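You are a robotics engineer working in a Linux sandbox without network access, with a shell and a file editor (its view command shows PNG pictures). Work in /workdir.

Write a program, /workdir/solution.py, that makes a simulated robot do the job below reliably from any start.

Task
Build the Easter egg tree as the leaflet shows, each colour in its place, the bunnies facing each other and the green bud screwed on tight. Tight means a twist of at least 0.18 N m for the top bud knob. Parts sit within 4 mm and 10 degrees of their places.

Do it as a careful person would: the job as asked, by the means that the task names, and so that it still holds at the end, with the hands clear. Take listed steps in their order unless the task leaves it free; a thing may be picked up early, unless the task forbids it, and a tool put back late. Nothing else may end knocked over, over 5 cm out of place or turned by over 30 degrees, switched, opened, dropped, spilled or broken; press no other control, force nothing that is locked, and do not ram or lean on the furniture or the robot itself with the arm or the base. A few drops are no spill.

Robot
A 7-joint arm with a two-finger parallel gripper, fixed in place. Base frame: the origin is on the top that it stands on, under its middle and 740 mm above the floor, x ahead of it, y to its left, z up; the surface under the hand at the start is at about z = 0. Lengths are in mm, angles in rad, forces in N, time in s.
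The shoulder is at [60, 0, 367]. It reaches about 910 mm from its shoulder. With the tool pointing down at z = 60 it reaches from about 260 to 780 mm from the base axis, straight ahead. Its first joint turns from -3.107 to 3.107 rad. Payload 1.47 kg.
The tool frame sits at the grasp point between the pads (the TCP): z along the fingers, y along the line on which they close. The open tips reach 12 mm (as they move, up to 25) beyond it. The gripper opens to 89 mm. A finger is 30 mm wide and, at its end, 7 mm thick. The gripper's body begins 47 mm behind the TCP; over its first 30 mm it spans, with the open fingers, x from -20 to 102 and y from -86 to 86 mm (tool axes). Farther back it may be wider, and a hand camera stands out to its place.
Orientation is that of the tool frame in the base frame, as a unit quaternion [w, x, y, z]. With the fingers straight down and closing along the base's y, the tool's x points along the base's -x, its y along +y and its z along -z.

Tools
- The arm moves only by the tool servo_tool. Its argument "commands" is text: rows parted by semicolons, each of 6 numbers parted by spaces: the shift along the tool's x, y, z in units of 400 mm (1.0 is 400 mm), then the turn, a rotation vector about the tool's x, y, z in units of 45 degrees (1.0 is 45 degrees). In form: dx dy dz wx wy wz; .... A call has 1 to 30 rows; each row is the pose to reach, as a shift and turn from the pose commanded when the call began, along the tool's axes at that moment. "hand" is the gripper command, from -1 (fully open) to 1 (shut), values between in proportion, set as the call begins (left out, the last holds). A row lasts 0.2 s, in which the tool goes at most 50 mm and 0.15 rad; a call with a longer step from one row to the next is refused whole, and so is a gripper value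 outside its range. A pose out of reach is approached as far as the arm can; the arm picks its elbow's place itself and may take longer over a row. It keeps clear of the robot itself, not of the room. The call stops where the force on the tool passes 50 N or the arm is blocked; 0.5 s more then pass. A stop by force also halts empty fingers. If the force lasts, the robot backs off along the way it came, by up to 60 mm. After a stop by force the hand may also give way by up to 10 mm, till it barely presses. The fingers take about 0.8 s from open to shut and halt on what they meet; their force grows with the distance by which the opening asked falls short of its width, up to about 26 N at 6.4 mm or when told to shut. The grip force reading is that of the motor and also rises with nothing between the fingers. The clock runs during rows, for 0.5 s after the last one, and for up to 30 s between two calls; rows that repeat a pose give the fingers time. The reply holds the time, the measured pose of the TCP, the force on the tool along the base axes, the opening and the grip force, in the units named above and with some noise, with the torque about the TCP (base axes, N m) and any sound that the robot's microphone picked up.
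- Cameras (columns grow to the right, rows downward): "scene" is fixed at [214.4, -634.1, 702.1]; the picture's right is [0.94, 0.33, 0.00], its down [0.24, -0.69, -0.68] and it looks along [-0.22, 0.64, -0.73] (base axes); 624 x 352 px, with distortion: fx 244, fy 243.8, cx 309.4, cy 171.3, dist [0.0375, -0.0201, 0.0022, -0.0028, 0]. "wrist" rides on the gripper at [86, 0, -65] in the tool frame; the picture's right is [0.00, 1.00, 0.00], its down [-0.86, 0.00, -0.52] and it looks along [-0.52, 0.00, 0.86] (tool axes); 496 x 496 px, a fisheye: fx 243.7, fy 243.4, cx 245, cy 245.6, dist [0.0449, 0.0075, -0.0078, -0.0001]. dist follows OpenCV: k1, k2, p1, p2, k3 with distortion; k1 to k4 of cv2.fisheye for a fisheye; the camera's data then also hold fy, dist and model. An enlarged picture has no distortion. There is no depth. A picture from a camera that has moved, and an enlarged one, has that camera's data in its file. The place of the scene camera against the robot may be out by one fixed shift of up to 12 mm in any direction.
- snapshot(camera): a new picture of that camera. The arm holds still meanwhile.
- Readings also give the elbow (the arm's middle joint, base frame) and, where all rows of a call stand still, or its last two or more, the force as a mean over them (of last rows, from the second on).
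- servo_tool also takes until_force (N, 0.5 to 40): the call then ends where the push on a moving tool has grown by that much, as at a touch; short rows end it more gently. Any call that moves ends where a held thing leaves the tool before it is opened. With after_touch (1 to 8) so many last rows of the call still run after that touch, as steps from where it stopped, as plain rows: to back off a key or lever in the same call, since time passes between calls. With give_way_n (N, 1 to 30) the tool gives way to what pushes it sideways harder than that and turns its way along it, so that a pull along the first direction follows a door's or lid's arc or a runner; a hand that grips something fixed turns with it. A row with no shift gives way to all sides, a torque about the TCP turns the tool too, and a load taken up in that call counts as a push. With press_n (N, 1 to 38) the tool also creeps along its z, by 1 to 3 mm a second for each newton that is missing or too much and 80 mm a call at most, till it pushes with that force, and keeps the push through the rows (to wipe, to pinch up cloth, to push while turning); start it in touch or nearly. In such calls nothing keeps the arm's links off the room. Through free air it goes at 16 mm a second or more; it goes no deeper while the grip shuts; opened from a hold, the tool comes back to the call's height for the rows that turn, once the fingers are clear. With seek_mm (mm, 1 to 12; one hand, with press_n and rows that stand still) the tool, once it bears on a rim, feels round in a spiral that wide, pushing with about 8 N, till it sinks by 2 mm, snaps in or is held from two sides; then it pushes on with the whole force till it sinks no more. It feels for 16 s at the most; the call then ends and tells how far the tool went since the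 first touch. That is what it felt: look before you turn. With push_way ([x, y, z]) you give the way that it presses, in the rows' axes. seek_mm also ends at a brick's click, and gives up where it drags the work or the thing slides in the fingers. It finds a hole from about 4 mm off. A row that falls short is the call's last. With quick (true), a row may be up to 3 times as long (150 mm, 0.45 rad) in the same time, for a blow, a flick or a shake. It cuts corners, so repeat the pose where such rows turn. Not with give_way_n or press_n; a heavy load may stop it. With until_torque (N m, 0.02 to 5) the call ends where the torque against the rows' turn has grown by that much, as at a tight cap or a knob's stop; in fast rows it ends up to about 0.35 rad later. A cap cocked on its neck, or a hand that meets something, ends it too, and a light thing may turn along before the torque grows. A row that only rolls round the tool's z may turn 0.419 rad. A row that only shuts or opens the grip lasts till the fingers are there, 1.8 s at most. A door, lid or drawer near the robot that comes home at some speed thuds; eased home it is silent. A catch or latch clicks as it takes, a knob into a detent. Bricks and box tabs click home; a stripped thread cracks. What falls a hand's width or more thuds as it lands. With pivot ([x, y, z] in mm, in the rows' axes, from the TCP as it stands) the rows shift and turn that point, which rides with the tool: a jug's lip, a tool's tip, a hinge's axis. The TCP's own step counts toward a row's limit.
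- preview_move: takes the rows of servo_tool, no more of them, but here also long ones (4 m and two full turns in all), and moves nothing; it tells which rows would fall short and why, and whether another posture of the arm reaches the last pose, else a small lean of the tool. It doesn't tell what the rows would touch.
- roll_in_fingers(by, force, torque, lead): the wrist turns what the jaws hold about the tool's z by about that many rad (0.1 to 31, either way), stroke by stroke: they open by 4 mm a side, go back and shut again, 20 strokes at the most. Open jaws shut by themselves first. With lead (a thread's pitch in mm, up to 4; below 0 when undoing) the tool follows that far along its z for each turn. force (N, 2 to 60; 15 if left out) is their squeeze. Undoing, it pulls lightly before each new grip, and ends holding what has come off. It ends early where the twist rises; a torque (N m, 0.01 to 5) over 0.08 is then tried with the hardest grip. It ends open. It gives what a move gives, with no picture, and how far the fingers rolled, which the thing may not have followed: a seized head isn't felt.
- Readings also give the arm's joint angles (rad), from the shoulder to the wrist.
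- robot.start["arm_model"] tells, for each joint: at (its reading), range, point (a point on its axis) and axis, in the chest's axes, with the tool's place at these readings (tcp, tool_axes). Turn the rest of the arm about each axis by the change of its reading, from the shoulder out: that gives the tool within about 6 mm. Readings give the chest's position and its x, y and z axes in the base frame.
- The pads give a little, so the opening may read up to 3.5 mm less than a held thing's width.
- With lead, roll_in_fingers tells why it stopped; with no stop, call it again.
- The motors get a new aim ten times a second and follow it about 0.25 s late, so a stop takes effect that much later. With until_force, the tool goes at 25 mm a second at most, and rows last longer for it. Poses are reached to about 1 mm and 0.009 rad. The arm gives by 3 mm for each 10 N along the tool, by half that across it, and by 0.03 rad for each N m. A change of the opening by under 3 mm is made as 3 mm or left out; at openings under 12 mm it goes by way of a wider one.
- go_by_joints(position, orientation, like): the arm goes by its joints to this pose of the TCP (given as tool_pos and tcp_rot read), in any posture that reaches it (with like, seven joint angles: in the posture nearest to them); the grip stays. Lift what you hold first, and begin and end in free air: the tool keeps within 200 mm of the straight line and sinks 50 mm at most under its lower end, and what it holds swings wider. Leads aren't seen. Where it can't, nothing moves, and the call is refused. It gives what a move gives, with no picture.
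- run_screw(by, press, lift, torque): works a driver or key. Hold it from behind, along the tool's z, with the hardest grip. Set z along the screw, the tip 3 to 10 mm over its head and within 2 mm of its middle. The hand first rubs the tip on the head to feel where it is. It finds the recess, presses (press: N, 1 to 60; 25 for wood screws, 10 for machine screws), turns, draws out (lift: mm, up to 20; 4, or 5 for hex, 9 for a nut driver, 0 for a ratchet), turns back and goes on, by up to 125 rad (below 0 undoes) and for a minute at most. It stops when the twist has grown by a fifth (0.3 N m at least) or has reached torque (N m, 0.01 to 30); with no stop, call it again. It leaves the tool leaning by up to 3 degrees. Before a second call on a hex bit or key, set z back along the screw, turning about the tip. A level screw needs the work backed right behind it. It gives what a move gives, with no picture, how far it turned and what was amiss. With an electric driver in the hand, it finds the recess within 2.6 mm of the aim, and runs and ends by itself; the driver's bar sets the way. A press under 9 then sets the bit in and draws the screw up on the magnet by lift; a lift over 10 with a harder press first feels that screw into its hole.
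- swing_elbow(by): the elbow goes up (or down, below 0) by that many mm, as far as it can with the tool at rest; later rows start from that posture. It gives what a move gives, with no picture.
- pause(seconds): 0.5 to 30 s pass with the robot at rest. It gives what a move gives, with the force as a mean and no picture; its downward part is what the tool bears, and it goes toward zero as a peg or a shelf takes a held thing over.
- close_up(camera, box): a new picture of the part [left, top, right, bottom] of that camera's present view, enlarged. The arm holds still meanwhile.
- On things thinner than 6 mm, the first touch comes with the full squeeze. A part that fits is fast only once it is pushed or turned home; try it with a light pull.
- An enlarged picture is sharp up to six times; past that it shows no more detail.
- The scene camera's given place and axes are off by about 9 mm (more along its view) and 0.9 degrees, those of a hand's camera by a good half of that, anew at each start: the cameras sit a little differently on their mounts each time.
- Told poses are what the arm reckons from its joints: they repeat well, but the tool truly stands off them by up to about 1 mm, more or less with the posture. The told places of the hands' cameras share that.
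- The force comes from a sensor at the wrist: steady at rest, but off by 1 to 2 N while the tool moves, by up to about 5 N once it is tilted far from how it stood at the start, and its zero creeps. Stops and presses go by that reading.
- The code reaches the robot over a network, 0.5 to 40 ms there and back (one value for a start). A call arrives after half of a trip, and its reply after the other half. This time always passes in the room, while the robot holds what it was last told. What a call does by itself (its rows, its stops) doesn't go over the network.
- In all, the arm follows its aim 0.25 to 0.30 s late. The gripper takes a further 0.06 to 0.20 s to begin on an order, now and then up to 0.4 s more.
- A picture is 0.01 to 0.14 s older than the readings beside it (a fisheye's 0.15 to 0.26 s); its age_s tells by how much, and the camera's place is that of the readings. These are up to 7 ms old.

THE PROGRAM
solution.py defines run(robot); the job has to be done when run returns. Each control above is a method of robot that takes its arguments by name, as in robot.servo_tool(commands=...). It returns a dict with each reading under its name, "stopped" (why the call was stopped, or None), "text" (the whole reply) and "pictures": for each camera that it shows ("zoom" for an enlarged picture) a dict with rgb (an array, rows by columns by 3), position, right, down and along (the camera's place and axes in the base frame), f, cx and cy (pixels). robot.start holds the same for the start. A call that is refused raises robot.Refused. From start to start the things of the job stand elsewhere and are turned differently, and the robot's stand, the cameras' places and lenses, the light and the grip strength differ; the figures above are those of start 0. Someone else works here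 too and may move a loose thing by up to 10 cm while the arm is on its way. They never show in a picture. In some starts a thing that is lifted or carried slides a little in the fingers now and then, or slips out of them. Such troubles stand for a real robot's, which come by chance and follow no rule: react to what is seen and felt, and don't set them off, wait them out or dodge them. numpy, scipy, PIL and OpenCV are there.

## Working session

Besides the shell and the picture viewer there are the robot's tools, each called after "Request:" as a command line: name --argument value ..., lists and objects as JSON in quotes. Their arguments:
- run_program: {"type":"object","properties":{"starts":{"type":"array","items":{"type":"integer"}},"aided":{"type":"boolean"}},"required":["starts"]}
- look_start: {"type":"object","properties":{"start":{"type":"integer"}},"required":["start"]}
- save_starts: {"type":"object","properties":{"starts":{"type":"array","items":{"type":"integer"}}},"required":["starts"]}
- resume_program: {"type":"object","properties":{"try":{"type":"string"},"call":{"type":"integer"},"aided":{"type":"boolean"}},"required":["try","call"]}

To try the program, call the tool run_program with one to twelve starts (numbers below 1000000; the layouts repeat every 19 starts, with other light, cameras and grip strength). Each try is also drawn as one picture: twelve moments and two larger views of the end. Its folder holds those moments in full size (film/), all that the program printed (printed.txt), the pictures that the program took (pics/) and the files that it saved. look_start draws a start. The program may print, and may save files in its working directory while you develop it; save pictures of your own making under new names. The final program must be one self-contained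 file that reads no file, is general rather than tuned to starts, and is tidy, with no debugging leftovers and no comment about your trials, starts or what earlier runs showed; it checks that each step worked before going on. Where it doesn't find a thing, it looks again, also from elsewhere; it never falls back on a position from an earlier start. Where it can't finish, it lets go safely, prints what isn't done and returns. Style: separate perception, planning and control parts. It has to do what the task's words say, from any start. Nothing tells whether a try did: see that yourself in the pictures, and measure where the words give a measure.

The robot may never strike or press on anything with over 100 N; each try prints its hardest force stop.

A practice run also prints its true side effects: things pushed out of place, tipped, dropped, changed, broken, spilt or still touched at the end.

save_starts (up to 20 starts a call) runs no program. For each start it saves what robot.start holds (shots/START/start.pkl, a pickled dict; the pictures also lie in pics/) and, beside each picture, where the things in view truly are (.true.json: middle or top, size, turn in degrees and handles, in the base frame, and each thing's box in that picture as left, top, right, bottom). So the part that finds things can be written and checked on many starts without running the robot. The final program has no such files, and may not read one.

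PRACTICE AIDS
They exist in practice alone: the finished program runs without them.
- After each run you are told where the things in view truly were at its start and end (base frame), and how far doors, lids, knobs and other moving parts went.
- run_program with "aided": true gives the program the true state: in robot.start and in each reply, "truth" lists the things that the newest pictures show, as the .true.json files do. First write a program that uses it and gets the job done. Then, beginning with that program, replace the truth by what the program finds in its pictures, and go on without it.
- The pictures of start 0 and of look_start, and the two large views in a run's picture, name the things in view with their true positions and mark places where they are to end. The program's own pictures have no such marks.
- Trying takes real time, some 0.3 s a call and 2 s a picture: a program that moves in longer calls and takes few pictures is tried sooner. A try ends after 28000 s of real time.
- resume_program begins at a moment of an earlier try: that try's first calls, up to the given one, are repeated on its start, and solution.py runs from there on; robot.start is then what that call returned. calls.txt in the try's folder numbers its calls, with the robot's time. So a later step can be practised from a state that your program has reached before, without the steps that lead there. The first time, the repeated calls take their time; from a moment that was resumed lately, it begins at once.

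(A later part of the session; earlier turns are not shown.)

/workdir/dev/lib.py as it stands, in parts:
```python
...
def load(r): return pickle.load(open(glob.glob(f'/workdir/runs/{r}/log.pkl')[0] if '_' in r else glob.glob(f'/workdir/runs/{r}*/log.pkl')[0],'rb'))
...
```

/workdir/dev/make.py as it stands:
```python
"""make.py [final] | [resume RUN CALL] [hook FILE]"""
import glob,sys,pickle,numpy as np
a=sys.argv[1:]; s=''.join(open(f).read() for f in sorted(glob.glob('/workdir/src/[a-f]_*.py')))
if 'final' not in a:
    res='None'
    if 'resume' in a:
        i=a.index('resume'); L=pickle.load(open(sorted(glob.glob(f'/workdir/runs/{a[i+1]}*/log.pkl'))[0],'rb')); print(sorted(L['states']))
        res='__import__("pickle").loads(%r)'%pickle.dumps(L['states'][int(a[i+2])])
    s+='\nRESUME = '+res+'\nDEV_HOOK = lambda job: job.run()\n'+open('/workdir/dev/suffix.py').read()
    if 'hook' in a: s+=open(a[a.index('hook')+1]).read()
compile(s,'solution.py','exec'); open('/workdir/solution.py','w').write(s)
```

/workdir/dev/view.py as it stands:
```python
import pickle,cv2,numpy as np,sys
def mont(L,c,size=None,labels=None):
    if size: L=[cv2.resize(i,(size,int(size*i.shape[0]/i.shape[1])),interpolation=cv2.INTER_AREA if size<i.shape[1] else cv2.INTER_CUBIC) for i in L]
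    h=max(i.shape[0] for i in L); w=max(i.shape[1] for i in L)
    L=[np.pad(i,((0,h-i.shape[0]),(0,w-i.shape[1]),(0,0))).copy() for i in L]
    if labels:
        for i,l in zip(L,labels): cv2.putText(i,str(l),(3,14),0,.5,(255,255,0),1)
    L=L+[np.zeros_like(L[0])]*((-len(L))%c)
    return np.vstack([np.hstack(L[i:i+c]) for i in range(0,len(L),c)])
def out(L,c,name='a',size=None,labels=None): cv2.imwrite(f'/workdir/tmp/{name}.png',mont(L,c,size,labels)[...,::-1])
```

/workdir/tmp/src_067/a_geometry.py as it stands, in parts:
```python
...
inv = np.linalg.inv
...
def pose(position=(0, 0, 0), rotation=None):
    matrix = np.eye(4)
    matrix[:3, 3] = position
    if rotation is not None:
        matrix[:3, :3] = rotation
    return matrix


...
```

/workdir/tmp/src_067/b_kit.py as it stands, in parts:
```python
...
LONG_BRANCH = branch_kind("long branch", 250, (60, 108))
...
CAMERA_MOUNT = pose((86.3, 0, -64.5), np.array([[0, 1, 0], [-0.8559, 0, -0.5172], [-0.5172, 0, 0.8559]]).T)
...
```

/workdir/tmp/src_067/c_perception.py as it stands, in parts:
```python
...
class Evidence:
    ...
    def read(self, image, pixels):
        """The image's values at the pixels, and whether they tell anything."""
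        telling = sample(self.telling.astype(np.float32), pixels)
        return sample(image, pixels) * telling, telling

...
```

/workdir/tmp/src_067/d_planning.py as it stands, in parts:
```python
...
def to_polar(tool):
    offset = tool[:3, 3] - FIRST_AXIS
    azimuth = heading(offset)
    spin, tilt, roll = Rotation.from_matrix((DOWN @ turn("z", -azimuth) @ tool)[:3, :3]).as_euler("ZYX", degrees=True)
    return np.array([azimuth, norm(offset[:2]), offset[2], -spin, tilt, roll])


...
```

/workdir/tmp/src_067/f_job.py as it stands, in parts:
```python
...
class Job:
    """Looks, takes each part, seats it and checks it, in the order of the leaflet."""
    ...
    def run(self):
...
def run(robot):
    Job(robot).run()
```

Request:
run_program --starts '[148,149,150,151,152,162]' --aided false

```text
start 148: the program ran to its end; ended at 1438 s after 965 calls; force stops 0; side effects: none; picture: runs/067_start148/film.png
truly, at the start (base frame, mm): tree stand middle [468.0, 38.0, 97.0], turned 12.0 degrees; short trunk sleeve middle [306.0, 432.0, 11.0], turned -5.0 degrees; long branch middle [220.0, 207.0, 12.0], turned 113.0 degrees; painted egg middle [484.0, -215.0, 21.0], turned -49.0 degrees; painted egg middle [250.0, -133.0, 21.0], turned 10.0 degrees; painted egg middle [267.0, 23.0, 21.0], turned 161.0 degrees; painted egg middle [115.0, -261.0, 21.0], turned -12.0 degrees; long trunk sleeve middle [269.0, 607.0, 25.0], turned -6.0 degrees; medium branch middle [162.0, 421.0, 12.0], turned 21.0 degrees; painted egg middle [224.0, -433.0, 21.0], turned 1.0 degrees; painted egg middle [429.0, -354.0, 21.0], turned -101.0 degrees; long trunk sleeve middle [356.0, 390.0, 25.0], turned 1.0 degrees; short branch middle [390.0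, 520.0, 12.0], turned 165.0 degrees; painted egg middle [173.0, -155.0, 21.0], turned 49.0 degrees; painted egg middle [168.0, -236.0, 21.0], turned 6.0 degrees; wooden bunny middle [388.0, -103.0, 38.0], turned -75.0 degrees
truly, at the end (base frame, mm): tree stand middle [468.0, 38.0, 97.0], turned 12.0 degrees; long branch middle [464.0, 58.0, 56.0], turned -167.0 degrees; painted egg middle [405.0, 45.0, 78.0], turned 7.0 degrees; painted egg middle [522.0, 71.0, 78.0], turned 67.0 degrees; painted egg middle [569.0, 81.0, 78.0], turned 141.0 degrees; painted egg middle [359.0, 34.0, 78.0], turned 90.0 degrees; medium branch middle [464.0, 58.0, 118.0], turned -78.0 degrees; painted egg middle [450.0, 126.0, 140.0], turned 164.0 degrees; painted egg middle [478.0, -11.0, 140.0], turned -120.0 degrees; long trunk sleeve middle [464.0, 57.0, 144.0], turned -33.0 degrees; short branch middle [464.0, 58.0, 180.0], turned -168.0 degrees; painted egg middle [518.0, 69.0, 201.0], turned 120.0 degrees; painted egg middle [410.0, 47.0, 201.0], turned -42.0 degrees; wooden bunny middle [386.0, -14.0, 53.0], turned 12.0 degrees; potted wooden tulip middle [433.0, -4.0, 46.0], turned -117.0 degrees; wooden bunny middle [564.0, 24.0, 53.0], turned -168.0 degrees
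The tree is built and the bud is tight.

start 149: the program ran to its end; ended at 1765 s after 1177 calls; force stops 0; side effects: none; picture: runs/067_start149/film.png
truly, at the start (base frame, mm): tree stand middle [250.0, -102.0, 97.0], turned -108.0 degrees; short trunk sleeve middle [207.0, 408.0, 11.0], turned 122.0 degrees; long branch middle [406.0, -62.0, 12.0], turned 77.0 degrees; painted egg middle [621.0, -260.0, 21.0], turned 63.0 degrees; painted egg middle [167.0, -412.0, 21.0], turned 79.0 degrees; painted egg middle [116.0, -150.0, 21.0], turned -82.0 degrees; painted egg middle [99.0, -492.0, 21.0], turned 8.0 degrees; long trunk sleeve middle [401.0, 144.0, 25.0], turned 173.0 degrees; medium branch middle [69.0, 279.0, 12.0], turned -89.0 degrees; painted egg middle [297.0, -570.0, 21.0], turned -113.0 degrees; painted egg middle [471.0, -228.0, 21.0], turned 172.0 degrees; long trunk sleeve middle [157.0, 181.0, 25.0], turned 107.0 degrees; short branch middle [238.0, 110.0, 12.0], turned -165.0 degrees; painted egg middle [354.0, -414.0, 21.0], turned 165.0 degrees; painted egg middle [174.0, -307.0, 21.0], turned 65.0 degrees; wooden bunny middle [308.0, -348.0, 38.0], turned -106.0 degrees
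truly, at the end (base frame, mm): tree stand middle [250.0, -102.0, 97.0], turned -108.0 degrees; long branch middle [269.0, -108.0, 56.0], turned -108.0 degrees; painted egg middle [250.0, -165.0, 78.0], turned 104.0 degrees; painted egg middle [288.0, -51.0, 78.0], turned -133.0 degrees; painted egg middle [303.0, -6.0, 78.0], turned 64.0 degrees; painted egg middle [235.0, -211.0, 78.0], turned -13.0 degrees; long trunk sleeve middle [268.0, -108.0, 82.0], turned -40.0 degrees; medium branch middle [269.0, -108.0, 118.0], turned 162.0 degrees; painted egg middle [336.0, -130.0, 140.0], turned -88.0 degrees; painted egg middle [203.0, -86.0, 140.0], turned 168.0 degrees; long trunk sleeve middle [269.0, -108.0, 144.0], turned 180.0 degrees; short branch middle [269.0, -108.0, 180.0], turned 71.0 degrees; painted egg middle [251.0, -162.0, 201.0], turned 132.0 degrees; painted egg middle [287.0, -56.0, 201.0], turned -163.0 degrees; wooden bunny middle [247.0, -6.0, 53.0], turned -108.0 degrees; potted wooden tulip middle [204.0, -132.0, 46.0], turned -134.0 degrees
Setback: the medium branch has slipped out of the hand.
Setback: the short branch has slipped out of the hand.
The tree is built and the bud is tight.

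start 150: the program ran to its end; ended at 2019 s after 1414 calls; force stops 0; side effects: none; picture: runs/067_start150/film.png
truly, at the start (base frame, mm): tree stand middle [229.0, 123.0, 97.0], turned -90.0 degrees; short trunk sleeve middle [270.0, 530.0, 11.0], turned 71.0 degrees; long branch middle [319.0, 331.0, 12.0], turned 4.0 degrees; painted egg middle [444.0, -176.0, 21.0], turned 103.0 degrees; painted egg middle [503.0, -15.0, 21.0], turned 87.0 degrees; painted egg middle [223.0, -94.0, 21.0], turned -104.0 degrees; painted egg middle [338.0, -231.0, 21.0], turned 50.0 degrees; long trunk sleeve middle [326.0, 507.0, 25.0], turned 30.0 degrees; medium branch middle [227.0, 602.0, 12.0], turned -163.0 degrees; painted egg middle [447.0, -15.0, 21.0], turned 170.0 degrees; painted egg middle [306.0, -161.0, 21.0], turned 12.0 degrees; long trunk sleeve middle [427.0, 412.0, 25.0], turned -24.0 degrees; short branch middle [300.0, 413.0, 12.0], turned -13.0 degrees; painted egg middle [416.0, -297.0, 21.0], turned -140.0 degrees; painted egg middle [157.0, -374.0, 21.0], turned 25.0 degrees; wooden bunny middle [352.0, -1.0, 38.0], turned -65.0 degrees
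truly, at the end (base frame, mm): tree stand middle [275.0, 124.0, 97.0], turned -78.0 degrees; short trunk sleeve middle [294.0, 128.0, 34.0], turned -158.0 degrees; long branch middle [294.0, 128.0, 56.0], turned 102.0 degrees; painted egg middle [281.0, 187.0, 78.0], turned -140.0 degrees; painted egg middle [307.0, 69.0, 78.0], turned 23.0 degrees; painted egg middle [317.0, 23.0, 78.0], turned -92.0 degrees; painted egg middle [272.0, 234.0, 78.0], turned 152.0 degrees; long trunk sleeve middle [294.0, 128.0, 82.0], turned -168.0 degrees; medium branch middle [294.0, 128.0, 118.0], turned -168.0 degrees; painted egg middle [226.0, 113.0, 140.0], turned -178.0 degrees; painted egg middle [362.0, 142.0, 140.0], turned 40.0 degrees; long trunk sleeve middle [294.0, 128.0, 144.0], turned -71.0 degrees; short branch middle [294.0, 128.0, 180.0], turned 102.0 degrees; painted egg middle [283.0, 182.0, 201.0], turned 6.0 degrees; painted egg middle [306.0, 74.0, 201.0], turned 29.0 degrees; wooden bunny middle [222.0, 205.0, 53.0], turned -78.0 degrees
Setback: the short sleeve sits too badly in the hand.
Setback: the short sleeve sits too badly in the hand.
Setback: the blue egg has moved.
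The tree is built and the bud is tight.

start 151: the program ran to its end; ended at 2093 s after 1512 calls; force stops 0; side effects: none; picture: runs/067_start151/film.png
truly, at the start (base frame, mm): tree stand middle [258.0, 5.0, 97.0], turned -79.0 degrees; short trunk sleeve middle [20.0, 286.0, 11.0], turned 64.0 degrees; long branch middle [273.0, 196.0, 12.0], turned -8.0 degrees; painted egg middle [269.0, -313.0, 21.0], turned 142.0 degrees; painted egg middle [563.0, -226.0, 21.0], turned 97.0 degrees; painted egg middle [203.0, -276.0, 21.0], turned -170.0 degrees; painted egg middle [185.0, -439.0, 21.0], turned -29.0 degrees; long trunk sleeve middle [376.0, 455.0, 25.0], turned -60.0 degrees; medium branch middle [280.0, 290.0, 12.0], turned 3.0 degrees; painted egg middle [404.0, -272.0, 21.0], turned -113.0 degrees; painted egg middle [472.0, -116.0, 21.0], turned 118.0 degrees; long trunk sleeve middle [417.0, 259.0, 25.0], turned 20.0 degrees; short branch middle [303.0, 465.0, 12.0], turned -87.0 degrees; painted egg middle [140.0, -274.0, 21.0], turned -165.0 degrees; painted egg middle [401.0, -92.0, 21.0], turned 151.0 degrees; wooden bunny middle [277.0, -227.0, 38.0], turned -108.0 degrees
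truly, at the end (base frame, mm): tree stand middle [259.0, 5.0, 97.0], turned -91.0 degrees; short trunk sleeve middle [279.0, 3.0, 34.0], turned -14.0 degrees; long branch middle [279.0, 4.0, 56.0], turned 89.0 degrees; painted egg middle [278.0, -56.0, 78.0], turned 125.0 degrees; painted egg middle [279.0, 64.0, 78.0], turned -130.0 degrees; painted egg middle [277.0, -104.0, 78.0], turned -152.0 degrees; painted egg middle [280.0, 112.0, 78.0], turned 106.0 degrees; long trunk sleeve middle [279.0, 5.0, 82.0], turned -106.0 degrees; medium branch middle [279.0, 5.0, 118.0], turned -1.0 degrees; painted egg middle [348.0, 3.0, 140.0], turned -106.0 degrees; painted egg middle [209.0, 6.0, 140.0], turned 147.0 degrees; long trunk sleeve middle [278.0, 4.0, 144.0], turned -38.0 degrees; short branch middle [279.0, 4.0, 180.0], turned -91.0 degrees; painted egg middle [278.0, -51.0, 201.0], turned 180.0 degrees; painted egg middle [280.0, 60.0, 201.0], turned -105.0 degrees; wooden bunny middle [226.0, 96.0, 53.0], turned -91.0 degrees
Setback: the white bunny found no way in.
Setback: the white bunny has slipped out of the hand.
Setback: there is no free route.
Setback: the blue egg is not where it was.
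Setback: there is no free route.
The tree is built and the bud is tight.

start 152: the program ran to its end; ended at 1557 s after 1059 calls; force stops 0; side effects: none; picture: runs/067_start152/film.png
truly, at the start (base frame, mm): tree stand middle [327.0, 129.0, 97.0], turned -94.0 degrees; short trunk sleeve middle [343.0, 615.0, 11.0], turned 166.0 degrees; long branch middle [332.0, 307.0, 12.0], turned 5.0 degrees; painted egg middle [445.0, -327.0, 21.0], turned 27.0 degrees; painted egg middle [506.0, -86.0, 21.0], turned -3.0 degrees; painted egg middle [329.0, -144.0, 21.0], turned -179.0 degrees; painted egg middle [279.0, -253.0, 21.0], turned 52.0 degrees; long trunk sleeve middle [286.0, 494.0, 25.0], turned -123.0 degrees; medium branch middle [355.0, 400.0, 12.0], turned -178.0 degrees; painted egg middle [197.0, -247.0, 21.0], turned -25.0 degrees; painted egg middle [413.0, -214.0, 21.0], turned 49.0 degrees; long trunk sleeve middle [378.0, 484.0, 25.0], turned 126.0 degrees; short branch middle [110.0, 460.0, 12.0], turned 112.0 degrees; painted egg middle [432.0, -38.0, 21.0], turned 165.0 degrees; painted egg middle [62.0, -292.0, 21.0], turned 115.0 degrees; wooden bunny middle [221.0, -134.0, 38.0], turned -65.0 degrees
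truly, at the end (base frame, mm): tree stand middle [327.0, 129.0, 97.0], turned -94.0 degrees; short trunk sleeve middle [346.0, 127.0, 34.0], turned -63.0 degrees; long branch middle [347.0, 128.0, 56.0], turned 85.0 degrees; painted egg middle [352.0, 187.0, 78.0], turned 158.0 degrees; painted egg middle [342.0, 68.0, 78.0], turned -98.0 degrees; painted egg middle [338.0, 20.0, 78.0], turned 146.0 degrees; painted egg middle [356.0, 235.0, 78.0], turned -164.0 degrees; long trunk sleeve middle [347.0, 127.0, 144.0], turned 174.0 degrees; medium branch middle [347.0, 127.0, 118.0], turned 175.0 degrees; painted egg middle [416.0, 121.0, 139.0], turned 31.0 degrees; painted egg middle [277.0, 133.0, 140.0], turned -152.0 degrees; long trunk sleeve middle [346.0, 128.0, 82.0], turned 92.0 degrees; short branch middle [347.0, 128.0, 180.0], turned 85.0 degrees; painted egg middle [342.0, 72.0, 201.0], turned 114.0 degrees; painted egg middle [352.0, 183.0, 201.0], turned -70.0 degrees; wooden bunny middle [300.0, 222.0, 53.0], turned -94.0 degrees
Setback: the long sleeve has moved.
The tree is built and the bud is tight.

start 162: the program ran to its end; ended at 1636 s after 1147 calls; force stops 0; side effects: none; picture: runs/067_start162/film.png
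truly, at the start (base frame, mm): tree stand middle [241.0, -106.0, 97.0], turned -89.0 degrees; short trunk sleeve middle [126.0, 325.0, 11.0], turned -20.0 degrees; long branch middle [314.0, 80.0, 12.0], turned 171.0 degrees; painted egg middle [561.0, -301.0, 21.0], turned -107.0 degrees; painted egg middle [602.0, -204.0, 21.0], turned -43.0 degrees; painted egg middle [420.0, -527.0, 21.0], turned 59.0 degrees; painted egg middle [191.0, -575.0, 21.0], turned 17.0 degrees; long trunk sleeve middle [81.0, 393.0, 25.0], turned 131.0 degrees; medium branch middle [347.0, 203.0, 12.0], turned 35.0 degrees; painted egg middle [192.0, -491.0, 21.0], turned -93.0 degrees; painted egg middle [383.0, -113.0, 21.0], turned 148.0 degrees; long trunk sleeve middle [386.0, 398.0, 25.0], turned 162.0 degrees; short branch middle [258.0, 335.0, 12.0], turned -13.0 degrees; painted egg middle [326.0, -356.0, 21.0], turned -156.0 degrees; painted egg middle [82.0, -373.0, 21.0], turned 140.0 degrees; wooden bunny middle [368.0, -279.0, 38.0], turned -72.0 degrees
truly, at the end (base frame, mm): tree stand middle [243.0, -196.0, 97.0], turned -101.0 degrees; short trunk sleeve middle [262.0, -200.0, 34.0], turned -2.0 degrees; long branch middle [262.0, -200.0, 56.0], turned 79.0 degrees; painted egg middle [274.0, -141.0, 78.0], turned -27.0 degrees; painted egg middle [251.0, -259.0, 78.0], turned -53.0 degrees; painted egg middle [241.0, -306.0, 78.0], turned 47.0 degrees; painted egg middle [283.0, -94.0, 78.0], turned 156.0 degrees; long trunk sleeve middle [262.0, -200.0, 144.0], turned 15.0 degrees; medium branch middle [262.0, -200.0, 118.0], turned -12.0 degrees; painted egg middle [194.0, -186.0, 140.0], turned -164.0 degrees; painted egg middle [330.0, -214.0, 139.0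], turned 152.0 degrees; long trunk sleeve middle [262.0, -201.0, 82.0], turned -103.0 degrees; short branch middle [262.0, -200.0, 180.0], turned -102.0 degrees; painted egg middle [274.0, -146.0, 201.0], turned -63.0 degrees; painted egg middle [251.0, -254.0, 201.0], turned 143.0 degrees; wooden bunny middle [226.0, -100.0, 53.0], turned -101.0 degrees
Setback: there is no free route.
Setback: the pink egg is not where it was.
The tree is built and the bud is tight.
```

View /workdir/runs/067_start151/film.png

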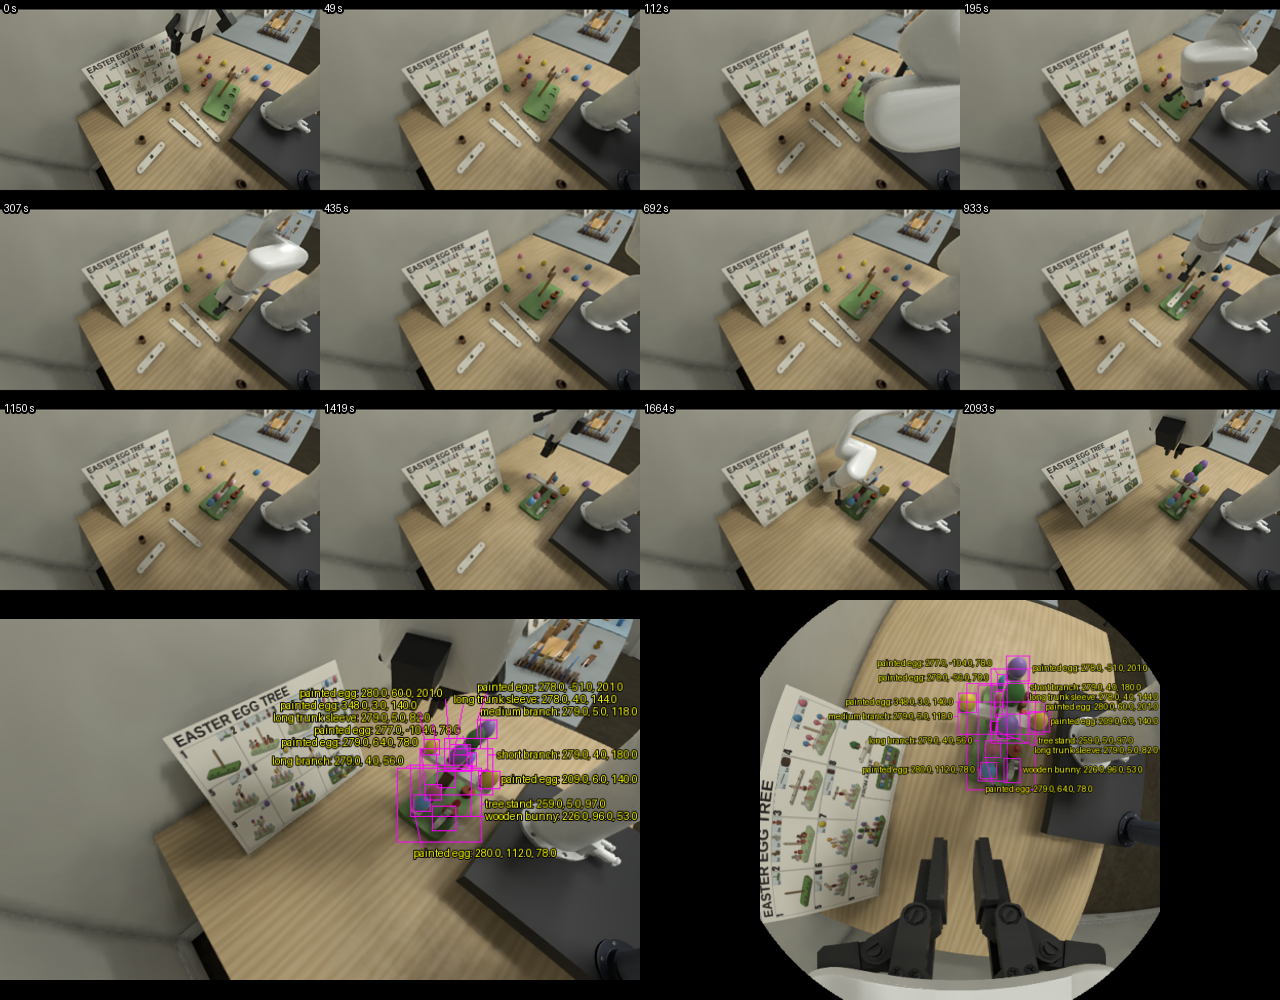

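```bash
cd /workdir && ls runs/067_start151 runs/067_start151/film && ls runs/067_start151/pics | tail -8 && ls runs/067_start151/pics | wc -l && tail -5 runs/067_start151/calls.txt | cut -c1-200; cat runs/067_start151/printed.txt
```

```text
runs/067_start151:
calls.txt
film
film.png
pics
printed.txt
solution.py

runs/067_start151/film:
00_0s.png
01_49s.png
02_112s.png
03_195s.png
04_307s.png
05_435s.png
06_692s.png
07_933s.png
08_1150s.png
09_1419s.png
10_1664s.png
11_2093s.png
987_zoom.json
987_zoom.png
991_wrist.json
991_wrist.png
992_zoom.json
992_zoom.png
993_zoom.json
993_zoom.png
962
1508 2080.5 s servo_tool
1509 2080.5 s snapshot
1510 2080.5 s close_up
1511 2091.1 s preview_move
1512 2093.4 s servo_tool
Setback: the white bunny found no way in.
Setback: the white bunny has slipped out of the hand.
Setback: there is no free route.
Setback: the blue egg is not where it was.
Setback: there is no free route.
The tree is built and the bud is tight.
```

```bash
cd /workdir && cat > dev/ends.py <<'EOF'
import sys,glob,cv2,numpy as np
rows=[]
for d in sorted(glob.glob(f'/workdir/runs/{sys.argv[1]}*')):
    if len(sys.argv)>2 and d.split('start')[1] not in sys.argv[2:]: continue
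    z=sorted(glob.glob(d+'/pics/*_zoom.png'),key=lambda p:int(p.split('/')[-1].split('_')[0]))[-6:]
    ims=[cv2.resize(cv2.imread(z[i]),(330,330),interpolation=cv2.INTER_AREA) for i in (0,1,3,5)]
    cv2.putText(ims[0],d.split('/')[-1],(4,18),0,0.6,(0,255,255),2); rows.append(np.hstack(ims))
cv2.imwrite('/workdir/tmp/ends.png',np.vstack(rows))
EOF
python3 dev/ends.py 067
```

```text
(no output)
```

View /workdir/tmp/ends.png

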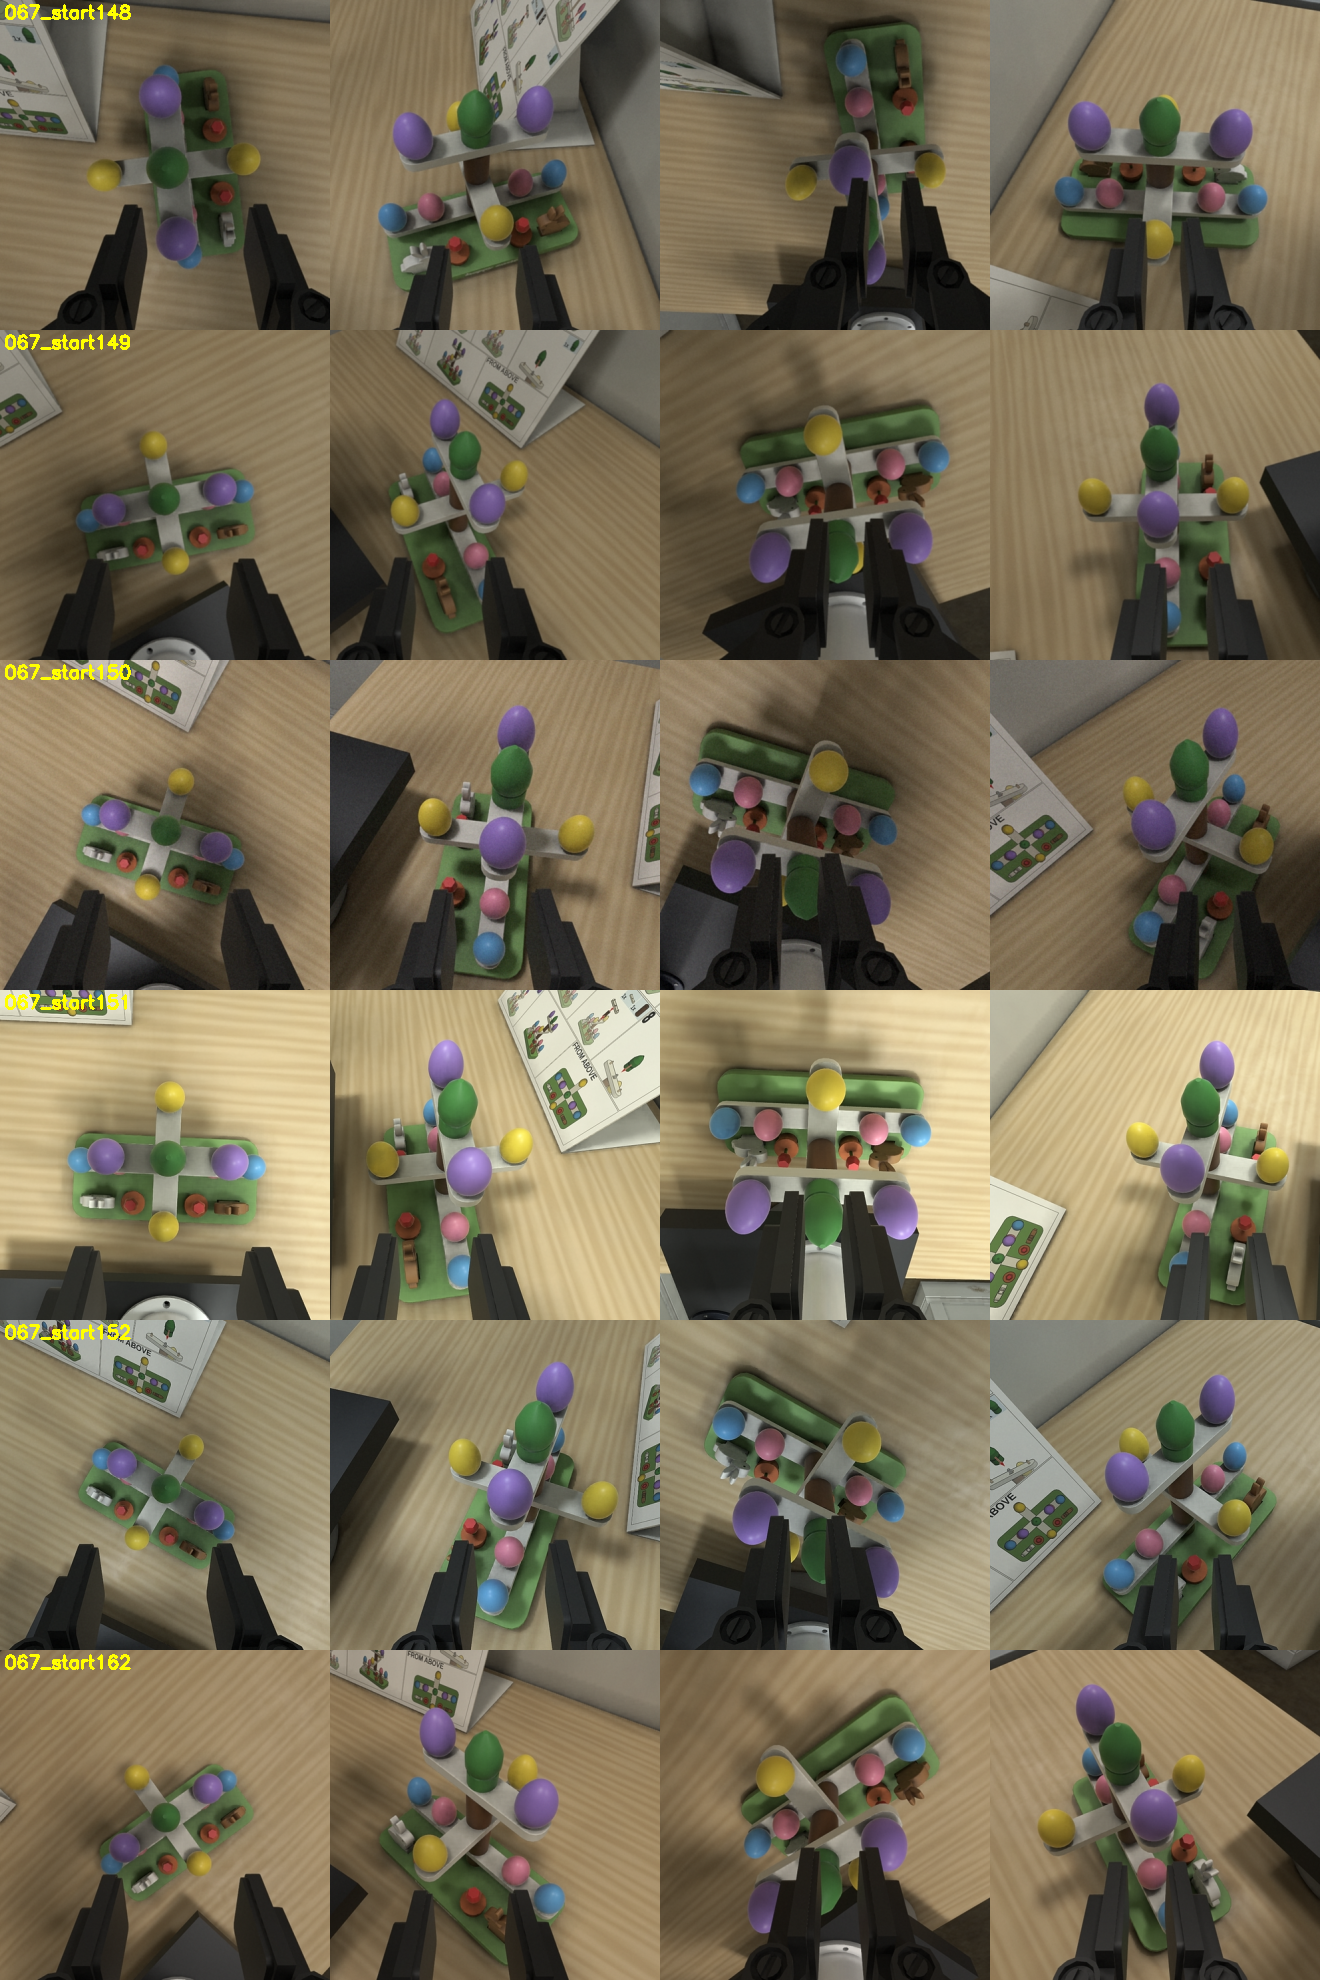

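```bash
cd /workdir && cat > tmp/hook_stop.py <<'EOF'

def DEV_HOOK(job):
    job.steps_all = job.steps
    b = Job.build
    def build(j, step):
        if step.kind is LONG_BRANCH: raise KeyError('enough')
        b(j, step)
    Job.build = build
    job.run()
EOF
python3 dev/make.py hook tmp/hook_stop.py
```

```text
(no output)
```

Request:
run_program --starts '[151]' --aided false

```text
start 151: the program ran to its end; ended at 719 s after 520 calls; force stops 0; side effects: none; picture: runs/068_start151/film.png
truly, at the start (base frame, mm): tree stand middle [258.0, 5.0, 97.0], turned -79.0 degrees; short trunk sleeve middle [20.0, 286.0, 11.0], turned 64.0 degrees; long branch middle [273.0, 196.0, 12.0], turned -8.0 degrees; painted egg middle [269.0, -313.0, 21.0], turned 142.0 degrees; painted egg middle [563.0, -226.0, 21.0], turned 97.0 degrees; painted egg middle [203.0, -276.0, 21.0], turned -170.0 degrees; painted egg middle [185.0, -439.0, 21.0], turned -29.0 degrees; long trunk sleeve middle [376.0, 455.0, 25.0], turned -60.0 degrees; medium branch middle [280.0, 290.0, 12.0], turned 3.0 degrees; painted egg middle [404.0, -272.0, 21.0], turned -113.0 degrees; painted egg middle [472.0, -116.0, 21.0], turned 118.0 degrees; long trunk sleeve middle [417.0, 259.0, 25.0], turned 20.0 degrees; short branch middle [303.0, 465.0, 12.0], turned -87.0 degrees; painted egg middle [140.0, -274.0, 21.0], turned -165.0 degrees; painted egg middle [401.0, -92.0, 21.0], turned 151.0 degrees; wooden bunny middle [277.0, -227.0, 38.0], turned -108.0 degrees
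truly, at the end (base frame, mm): tree stand middle [259.0, 5.0, 97.0], turned -91.0 degrees; short trunk sleeve middle [278.0, 4.0, 34.0], turned 2.0 degrees; long branch middle [98.0, 429.0, 12.0], turned 75.0 degrees; painted egg middle [269.0, -313.0, 21.0], turned 142.0 degrees; painted egg middle [563.0, -226.0, 21.0], turned 97.0 degrees; painted egg middle [203.0, -276.0, 21.0], turned -170.0 degrees; painted egg middle [185.0, -439.0, 21.0], turned -29.0 degrees; long trunk sleeve middle [376.0, 455.0, 25.0], turned -60.0 degrees; medium branch middle [280.0, 290.0, 12.0], turned 3.0 degrees; painted egg middle [404.0, -272.0, 21.0], turned -113.0 degrees; painted egg middle [472.0, -116.0, 21.0], turned 118.0 degrees; long trunk sleeve middle [60.0, -401.0, 25.0], turned -127.0 degrees; short branch middle [303.0, 465.0, 12.0], turned -87.0 degrees; painted egg middle [140.0, -274.0, 21.0], turned -165.0 degrees; painted egg middle [401.0, -92.0, 21.0], turned 151.0 degrees; wooden bunny middle [227.0, 96.0, 53.0], turned -91.0 degrees
Setback: the white bunny has slipped out of the hand.
[519] EXC Traceback (most recent call last):
  File "solution.py", line 2720, in run
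    job = Job(Recorder(robot)); DEV_HOOK(job)
                                ~~~~~~~~^^^^^
  File "solution.py", line 2749, in DEV_HOOK
    job.run()
    ~~~~~~~^^
  File "solution.py", line 2612, in run
    self.work()
    ~~~~~~~~~^^
  File "solution.py", line 2672, in g
    try: r = f(self, *a, **k)
             ~^^^^^^^^^^^^^^^
  File "solution.py", line 2583, in work
    self.build(step)
    ~~~~~~~~~~^^^^^^
  File "solution.py", line 2746, in build
    if step.kind is LONG_BRANCH: raise KeyError('enough')
                                 ^^^^^^^^^^^^^^^^^^^^^^^^
KeyError: 'enough'

519 calls 166 pics 446s (robot 271s)
```

```bash
cd /workdir && cp tmp/final_067.py solution.py; grep -v ' #' runs/068_start151/notes.txt | cut -c1-200 | head -70; cat dev/calls.py
```

```text
[32] swing_elbow None [ 388.8 -120.4  399.7]  
[43] swing_elbow None [ 190.8 -324.8  399.8]  
[59] swing_elbow None [ -42.8 -334.6  399.6]  
[66] swing_elbow None [ 245.5 -113.3  407.9]  
[81] swing_elbow None [255.   75.1 301.1]  
[92] swing_elbow None [258.5 -64.4 301.3]  
[98] swing_elbow None [228.7 146.4 264.3]  
[102] LOOKED mount [-2.8 -6.2  8.1  0.   0.3 -0.3] found 19 of 19 ['bud']
[102] MOVE STAND [0. 0.] -12.0 !
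[121] plan tulip  c7.0 hold (0, 0, 23.7) [-26 482  39  11 -25] [ 18 177  53  41 -25] 
[135] taken gap 31.9 
[144] SLID tulip 1.1 mm 3.2 deg s0.73
[153] feel 3 True [228.6  52.7  53.5] [0.4, -0.3, 0.6] 
[153] home [ 0.2 -0.1  0.9] 
[157] BUILT tulip 
[161] plan tulip  c7.4 hold (0, 0, 23.7) [ -3 333  39   3 -25] [-15 173  53 -46 -25] 
[173] taken gap 31.9 
[190] feel 3 True [227.5 -42.9  54.8] [0.3, -0.2, -0.2] 
[191] feel 5 True [227.6 -42.8  54. ] [0.3, 0.0, -0.6] 
[191] home [-0.3  0.1  1.2] 
[195] BUILT tulip 
[201] plan white bunny  c14.1 hold (3, 0, 36) [-47 315  48 120   0] [ 29 190  64  60   0] !
[216] taken gap 14.5 
[219] ODD ['heard: thud']
[219] TROUBLE in command the white bunny has slipped out of the hand
[250] swing_elbow None [ 388.2 -119.8  400.3]  
[261] swing_elbow None [ 191.9 -325.2  399.4]  
[274] swing_elbow None [  -7.7 -343.6  394.4]  
[278] SITS white bunny False !
[281] swing_elbow None [ 393.9 -135.4  266.7]  
[290] swing_elbow None [397.5 201.3 168.7]  
[291] LOOKED mount [-2.8 -6.2  8.1  0.   0.3 -0.3] found 17 of 17 ['white bunny', 'bud']
[291] plan none of 0
[291] plan none of 0
[291] plan none of 0
[291] plan none of 0
[291] plan none of 0
[291] plan none of 0
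[291] plan none of 0
[291] plan none of 0
[291] plan none of 0
[291] plan none of 0
[291] plan none of 0
[291] plan none of 0
[291] plan none of 0
[291] plan none of 0
[291] plan none of 0
[291] plan none of 0
[291] plan none of 0
[294] swing_elbow None [397.4 200.3 379.8]  
[295] go_by_joints None [386.7 180.  284.1]  
[296] go_by_joints None [361.9 180.  244.3]  
[297] go_by_joints None [349.8 190.6 261.8]  
[298] go_by_joints None [353.2 191.8 318.9]  
[299] go_by_joints None [356.7 175.9 380.2]  
[301] plan long branch  c1.5 hold (0, 0, 7.5) [ 43 288  28 -51 -12] [ 85 429  29 -10 -12] 
[317] taken gap 27.9 
[325] feel 2.5 True [ 97.4 426.5  27.6] [-0.1, -0.5, -0.7] 
[327] PUT DOWN long branch
[331] plan long sleeve  c0.1 hold (0, 0, 30) [ 36 445  42  24 -12] [-90 403  43   0 -12] 
[345] SLID long sleeve 0.8 mm 3.9 deg s0.86
[345] taken gap 26.9 
[349] swing_elbow None [  59.7 -403.2   81.4]  
[354] feel 2.5 True [  60.4 -404.2   41.7] [-0.2, -0.8, 0.8] 
[356] PUT DOWN long sleeve
[356] plan none of 0
[360] plan white bunny LYING c17.9 hold (-4.1, 2.5, 22.5) [ 35 400  29 132 -27] [-57 528  26 102  63] !
[375] taken gap 42.8 
[379] SLID white bunny 1.3 mm 4.7 deg s0.79
[382] feel 2.5 True [ 344.8 -444.9   26.4] [0.1, -0.4, 0.2] 
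exec(open('/workdir/dev/lib.py').read())
G=Log(sys.argv[1])
for i,c in list(enumerate(G.calls))[int(sys.argv[2]):int(sys.argv[3])]:
    r=c[2]
    if c[0]=='preview_move': print(i+1,'pv',c[1]['commands'].count(';')+1,r['text'][:200])
    elif 'tool_pos' in r:
        w,x,y,z=r['tcp_rot']; print(i+1,c[0][:5],c[1].get('commands','').count(';')+1,to_polar(pose(r['tool_pos'],Rotation.from_quat([x,y,z,w]).as_matrix())).round().astype(int),np.array(r['joint angles']),r['finger_gap'],r['contact_force'],r['stopped'] or '')
```

```bash
cd /workdir && sed -n 195,300p runs/067_start151/calls.txt | awk '{printf "%s:%s ", $1, substr($4,1,4)}'; echo; python3 - <<'EOF'
exec(open('/workdir/dev/lib.py').read())
import json
for p in sorted(glob.glob('/workdir/runs/067_start151/pics/*.json'),key=lambda p:int(p.split('/')[-1].split('_')[0])):
    n=int(p.split('/')[-1].split('_')[0])
    if 90<=n<=140:
        j=json.load(open(p))
        if 'wrist' in p:
            T=pose(j['position'],np.c_[j['right'],j['down'],j['along']])@inv(CAMERA_MOUNT); 
            u,_,v=np.linalg.svd(T[:3,:3]); T[:3,:3]=u@v
            print(p.split('/')[-1],to_polar(T).round().astype(int),end=' | ')
EOF
python3 dev/calls.py 066_start143 175 200 | cut -c1-170
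```

```text
195:prev 196:prev 197:serv 198:prev 199:serv 200:serv 201:snap 202:clos 203:serv 204:serv 205:serv 206:serv 207:serv 208:clos 209:serv 210:serv 211:clos 212:prev 213:prev 214:prev 215:prev 216:prev 217:prev 218:prev 219:prev 220:prev 221:prev 222:prev 223:prev 224:prev 225:serv 226:swin 227:prev 228:serv 229:serv 230:swin 231:serv 232:snap 233:clos 234:serv 235:snap 236:clos 237:serv 238:serv 239:serv 240:serv 241:serv 242:serv 243:serv 244:serv 245:serv 246:serv 247:serv 248:serv 249:serv 250:serv 251:serv 252:serv 253:serv 254:serv 255:serv 256:serv 257:serv 258:serv 259:serv 260:serv 261:serv 262:serv 263:serv 264:serv 265:serv 266:serv 267:serv 268:serv 269:serv 270:serv 271:serv 272:serv 273:serv 274:serv 275:serv 276:serv 277:serv 278:serv 279:serv 280:serv 281:serv 282:serv 283:serv 284:serv 285:serv 286:prev 287:serv 288:clos 289:snap 290:serv 291:serv 292:serv 293:serv 294:prev 295:serv 296:prev 297:serv 298:swin 299:serv 300:snap 
091_wrist.json [ 21 209 302  71   5   0] | 097_wrist.json [  2 288 295   0   0   0] | 103_wrist.json [-18 209 301 -71   5   0] | 110_wrist.json [  41  224  264 -120   58    0] | 117_wrist.json [  3 217 232 -81   0   0] | 129_wrist.json [  1 217 233 -93   0   0] | 140_wrist.json [-25 492 104  10 -25   0] | 176 servo 5 [-17 170  69  67 -25   1] [-0.41  0.05  0.3   2.99 -0.78  0.51 -0.2 ] 32.0 [0.3, 0.3, 0.2] 
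179 servo 3 [-18 171  70  67 -25   1] [-0.41  0.04  0.3   3.   -0.79  0.51 -0.19] 32.0 [0.2, 0.3, 0.5] 
180 servo 4 [-17 170  63  66 -25   1] [-0.41  0.09  0.28  2.98 -0.86  0.49 -0.13] 32.0 [0.3, 0.2, 0.7] 
181 servo 4 [-18 170  64  67 -25   1] [-0.41  0.09  0.28  2.98 -0.85  0.5  -0.15] 32.0 [0.2, 0.4, 0.7] 
182 servo 4 [-18 170  64  66 -24   1] [-0.41  0.08  0.28  2.98 -0.85  0.49 -0.13] 32.0 [0.0, 0.2, 0.5] 
183 servo 4 [-17 171  64  67 -25   1] [-0.41  0.09  0.28  2.98 -0.84  0.5  -0.15] 30.0 [0.2, 0.6, 1.2] 
184 servo 12 [-17 171  64  67 -24   1] [-0.41  0.09  0.28  2.98 -0.84  0.5  -0.15] 30.0 [0.3, 1.1, 1.1] stopped in row 2: the force on the tool changed by as much as was 
185 servo 12 [-17 171  64  67 -24   1] [-0.41  0.09  0.28  2.98 -0.84  0.5  -0.15] 30.0 [0.1, 1.0, 1.4] stopped in row 3: the force on the tool changed by as much as was 
186 servo 4 [-18 170  66  67 -25   1] [-0.41  0.08  0.29  2.98 -0.83  0.51 -0.16] 30.0 [0.3, 0.2, 0.3] 
187 servo 14 [-18 170  65  67 -25   1] [-0.41  0.08  0.29  2.98 -0.83  0.51 -0.15] 30.0 [0.0, 0.8, 0.9] stopped in row 3: the force on the tool changed by as much as was 
188 servo 4 [-18 171  67  67 -24   1] [-0.41  0.06  0.29  2.99 -0.81  0.5  -0.18] 30.0 [-0.1, 0.7, 0.5] 
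189 servo 15 [-18 171  64  67 -24   1] [-0.41  0.08  0.28  2.98 -0.84  0.5  -0.15] 30.0 [0.2, 0.9, 0.6] stopped in row 5: the force on the tool changed by as much as was 
190 servo 4 [-17 172  67  67 -25   1] [-0.4   0.07  0.29  2.98 -0.81  0.51 -0.17] 30.0 [0.2, 0.4, 0.7] 
191 servo 15 [-17 172  63  67 -25   1] [-0.4   0.09  0.29  2.97 -0.85  0.5  -0.14] 30.0 [-0.1, 1.0, 0.9] stopped in row 4: the force on the tool changed by as much as was
192 servo 4 [-17 172  66  66 -24   1] [-0.4   0.07  0.29  2.98 -0.83  0.5  -0.15] 29.6 [0.2, 0.1, 0.4] 
193 servo 14 [-17 171  63  66 -24   1] [-0.4   0.09  0.28  2.98 -0.86  0.49 -0.13] 29.6 [0.1, 0.8, 1.8] stopped in row 5: the force on the tool changed by as much as was 
194 servo 4 [-17 170  66  67 -24   1] [-0.41  0.07  0.29  2.98 -0.82  0.5  -0.17] 29.6 [-0.1, 0.3, 0.6] 
195 servo 14 [-17 170  64  67 -24   1] [-0.41  0.09  0.28  2.98 -0.84  0.49 -0.15] 29.6 [0.7, 1.7, 1.9] stopped in row 4: the force on the tool changed by as much as was 
196 servo 4 [-18 170  66  67 -25   1] [-0.4   0.07  0.29  2.98 -0.81  0.51 -0.17] 29.6 [0.2, 0.1, 0.7] 
197 servo 14 [-17 170  64  67 -25   1] [-0.4   0.09  0.28  2.98 -0.83  0.5  -0.15] 29.6 [0.0, 0.8, 0.7] stopped in row 4: the force on the tool changed by as much as was 
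198 servo 4 [-18 170  66  67 -25   1] [-0.4   0.07  0.29  2.98 -0.82  0.51 -0.17] 29.6 [0.0, 0.4, 0.7] 
199 servo 14 [-18 170  65  67 -25   1] [-0.4   0.08  0.28  2.98 -0.83  0.5  -0.15] 29.6 [0.6, 0.8, 1.1] stopped in row 4: the force on the tool changed by as much as was 
200 servo 4 [-18 171  67  68 -24   1] [-0.41  0.06  0.28  2.99 -0.82  0.5  -0.19] 29.6 [0.3, 0.5, 0.7] 
```

```bash
cd /workdir && ls runs/067_start151/pics | grep png | sort -n | awk -F_ '$1>=200 && $1<=345' | tr '\n' ' '; grep -n "snapshot\|close_up" runs/067_start151/calls.txt | awk -F: '$1>=120 && $1<=150' | tr '\n' ' '
```

```text
202_wrist.png 203_zoom.png 205_wrist.png 206_zoom.png 214_wrist.png 215_zoom.png 227_wrist.png 228_zoom.png 234_zoom.png 238_zoom.png 260_wrist.png 261_zoom.png 263_wrist.png 264_zoom.png 320_zoom.png 321_wrist.png 333_wrist.png 334_zoom.png 335_zoom.png 338_wrist.png 339_zoom.png 340_zoom.png 344_wrist.png 345_zoom.png 122:122 156.5 s snapshot 123:123 156.5 s close_up 129:129 165.4 s close_up 132:132 170.1 s close_up 136:136 176.7 s snapshot 140:140 180.3 s snapshot 141:141 180.3 s close_up 143:143 182.1 s snapshot 144:144 182.1 s close_up 
```

```bash
cd /workdir && python3 - <<'EOF'
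import cv2,numpy as np
d='/workdir/runs/067_start151/pics/'
ims=[cv2.resize(cv2.imread(d+n+'.png'),(420,420),interpolation=cv2.INTER_AREA) for n in ('238_zoom','261_zoom','263_wrist','264_zoom','320_zoom','321_wrist')]
cv2.imwrite('/workdir/tmp/a.png',np.vstack([np.hstack(ims[:3]),np.hstack(ims[3:])]))
EOF
```

```text
(no output)
```

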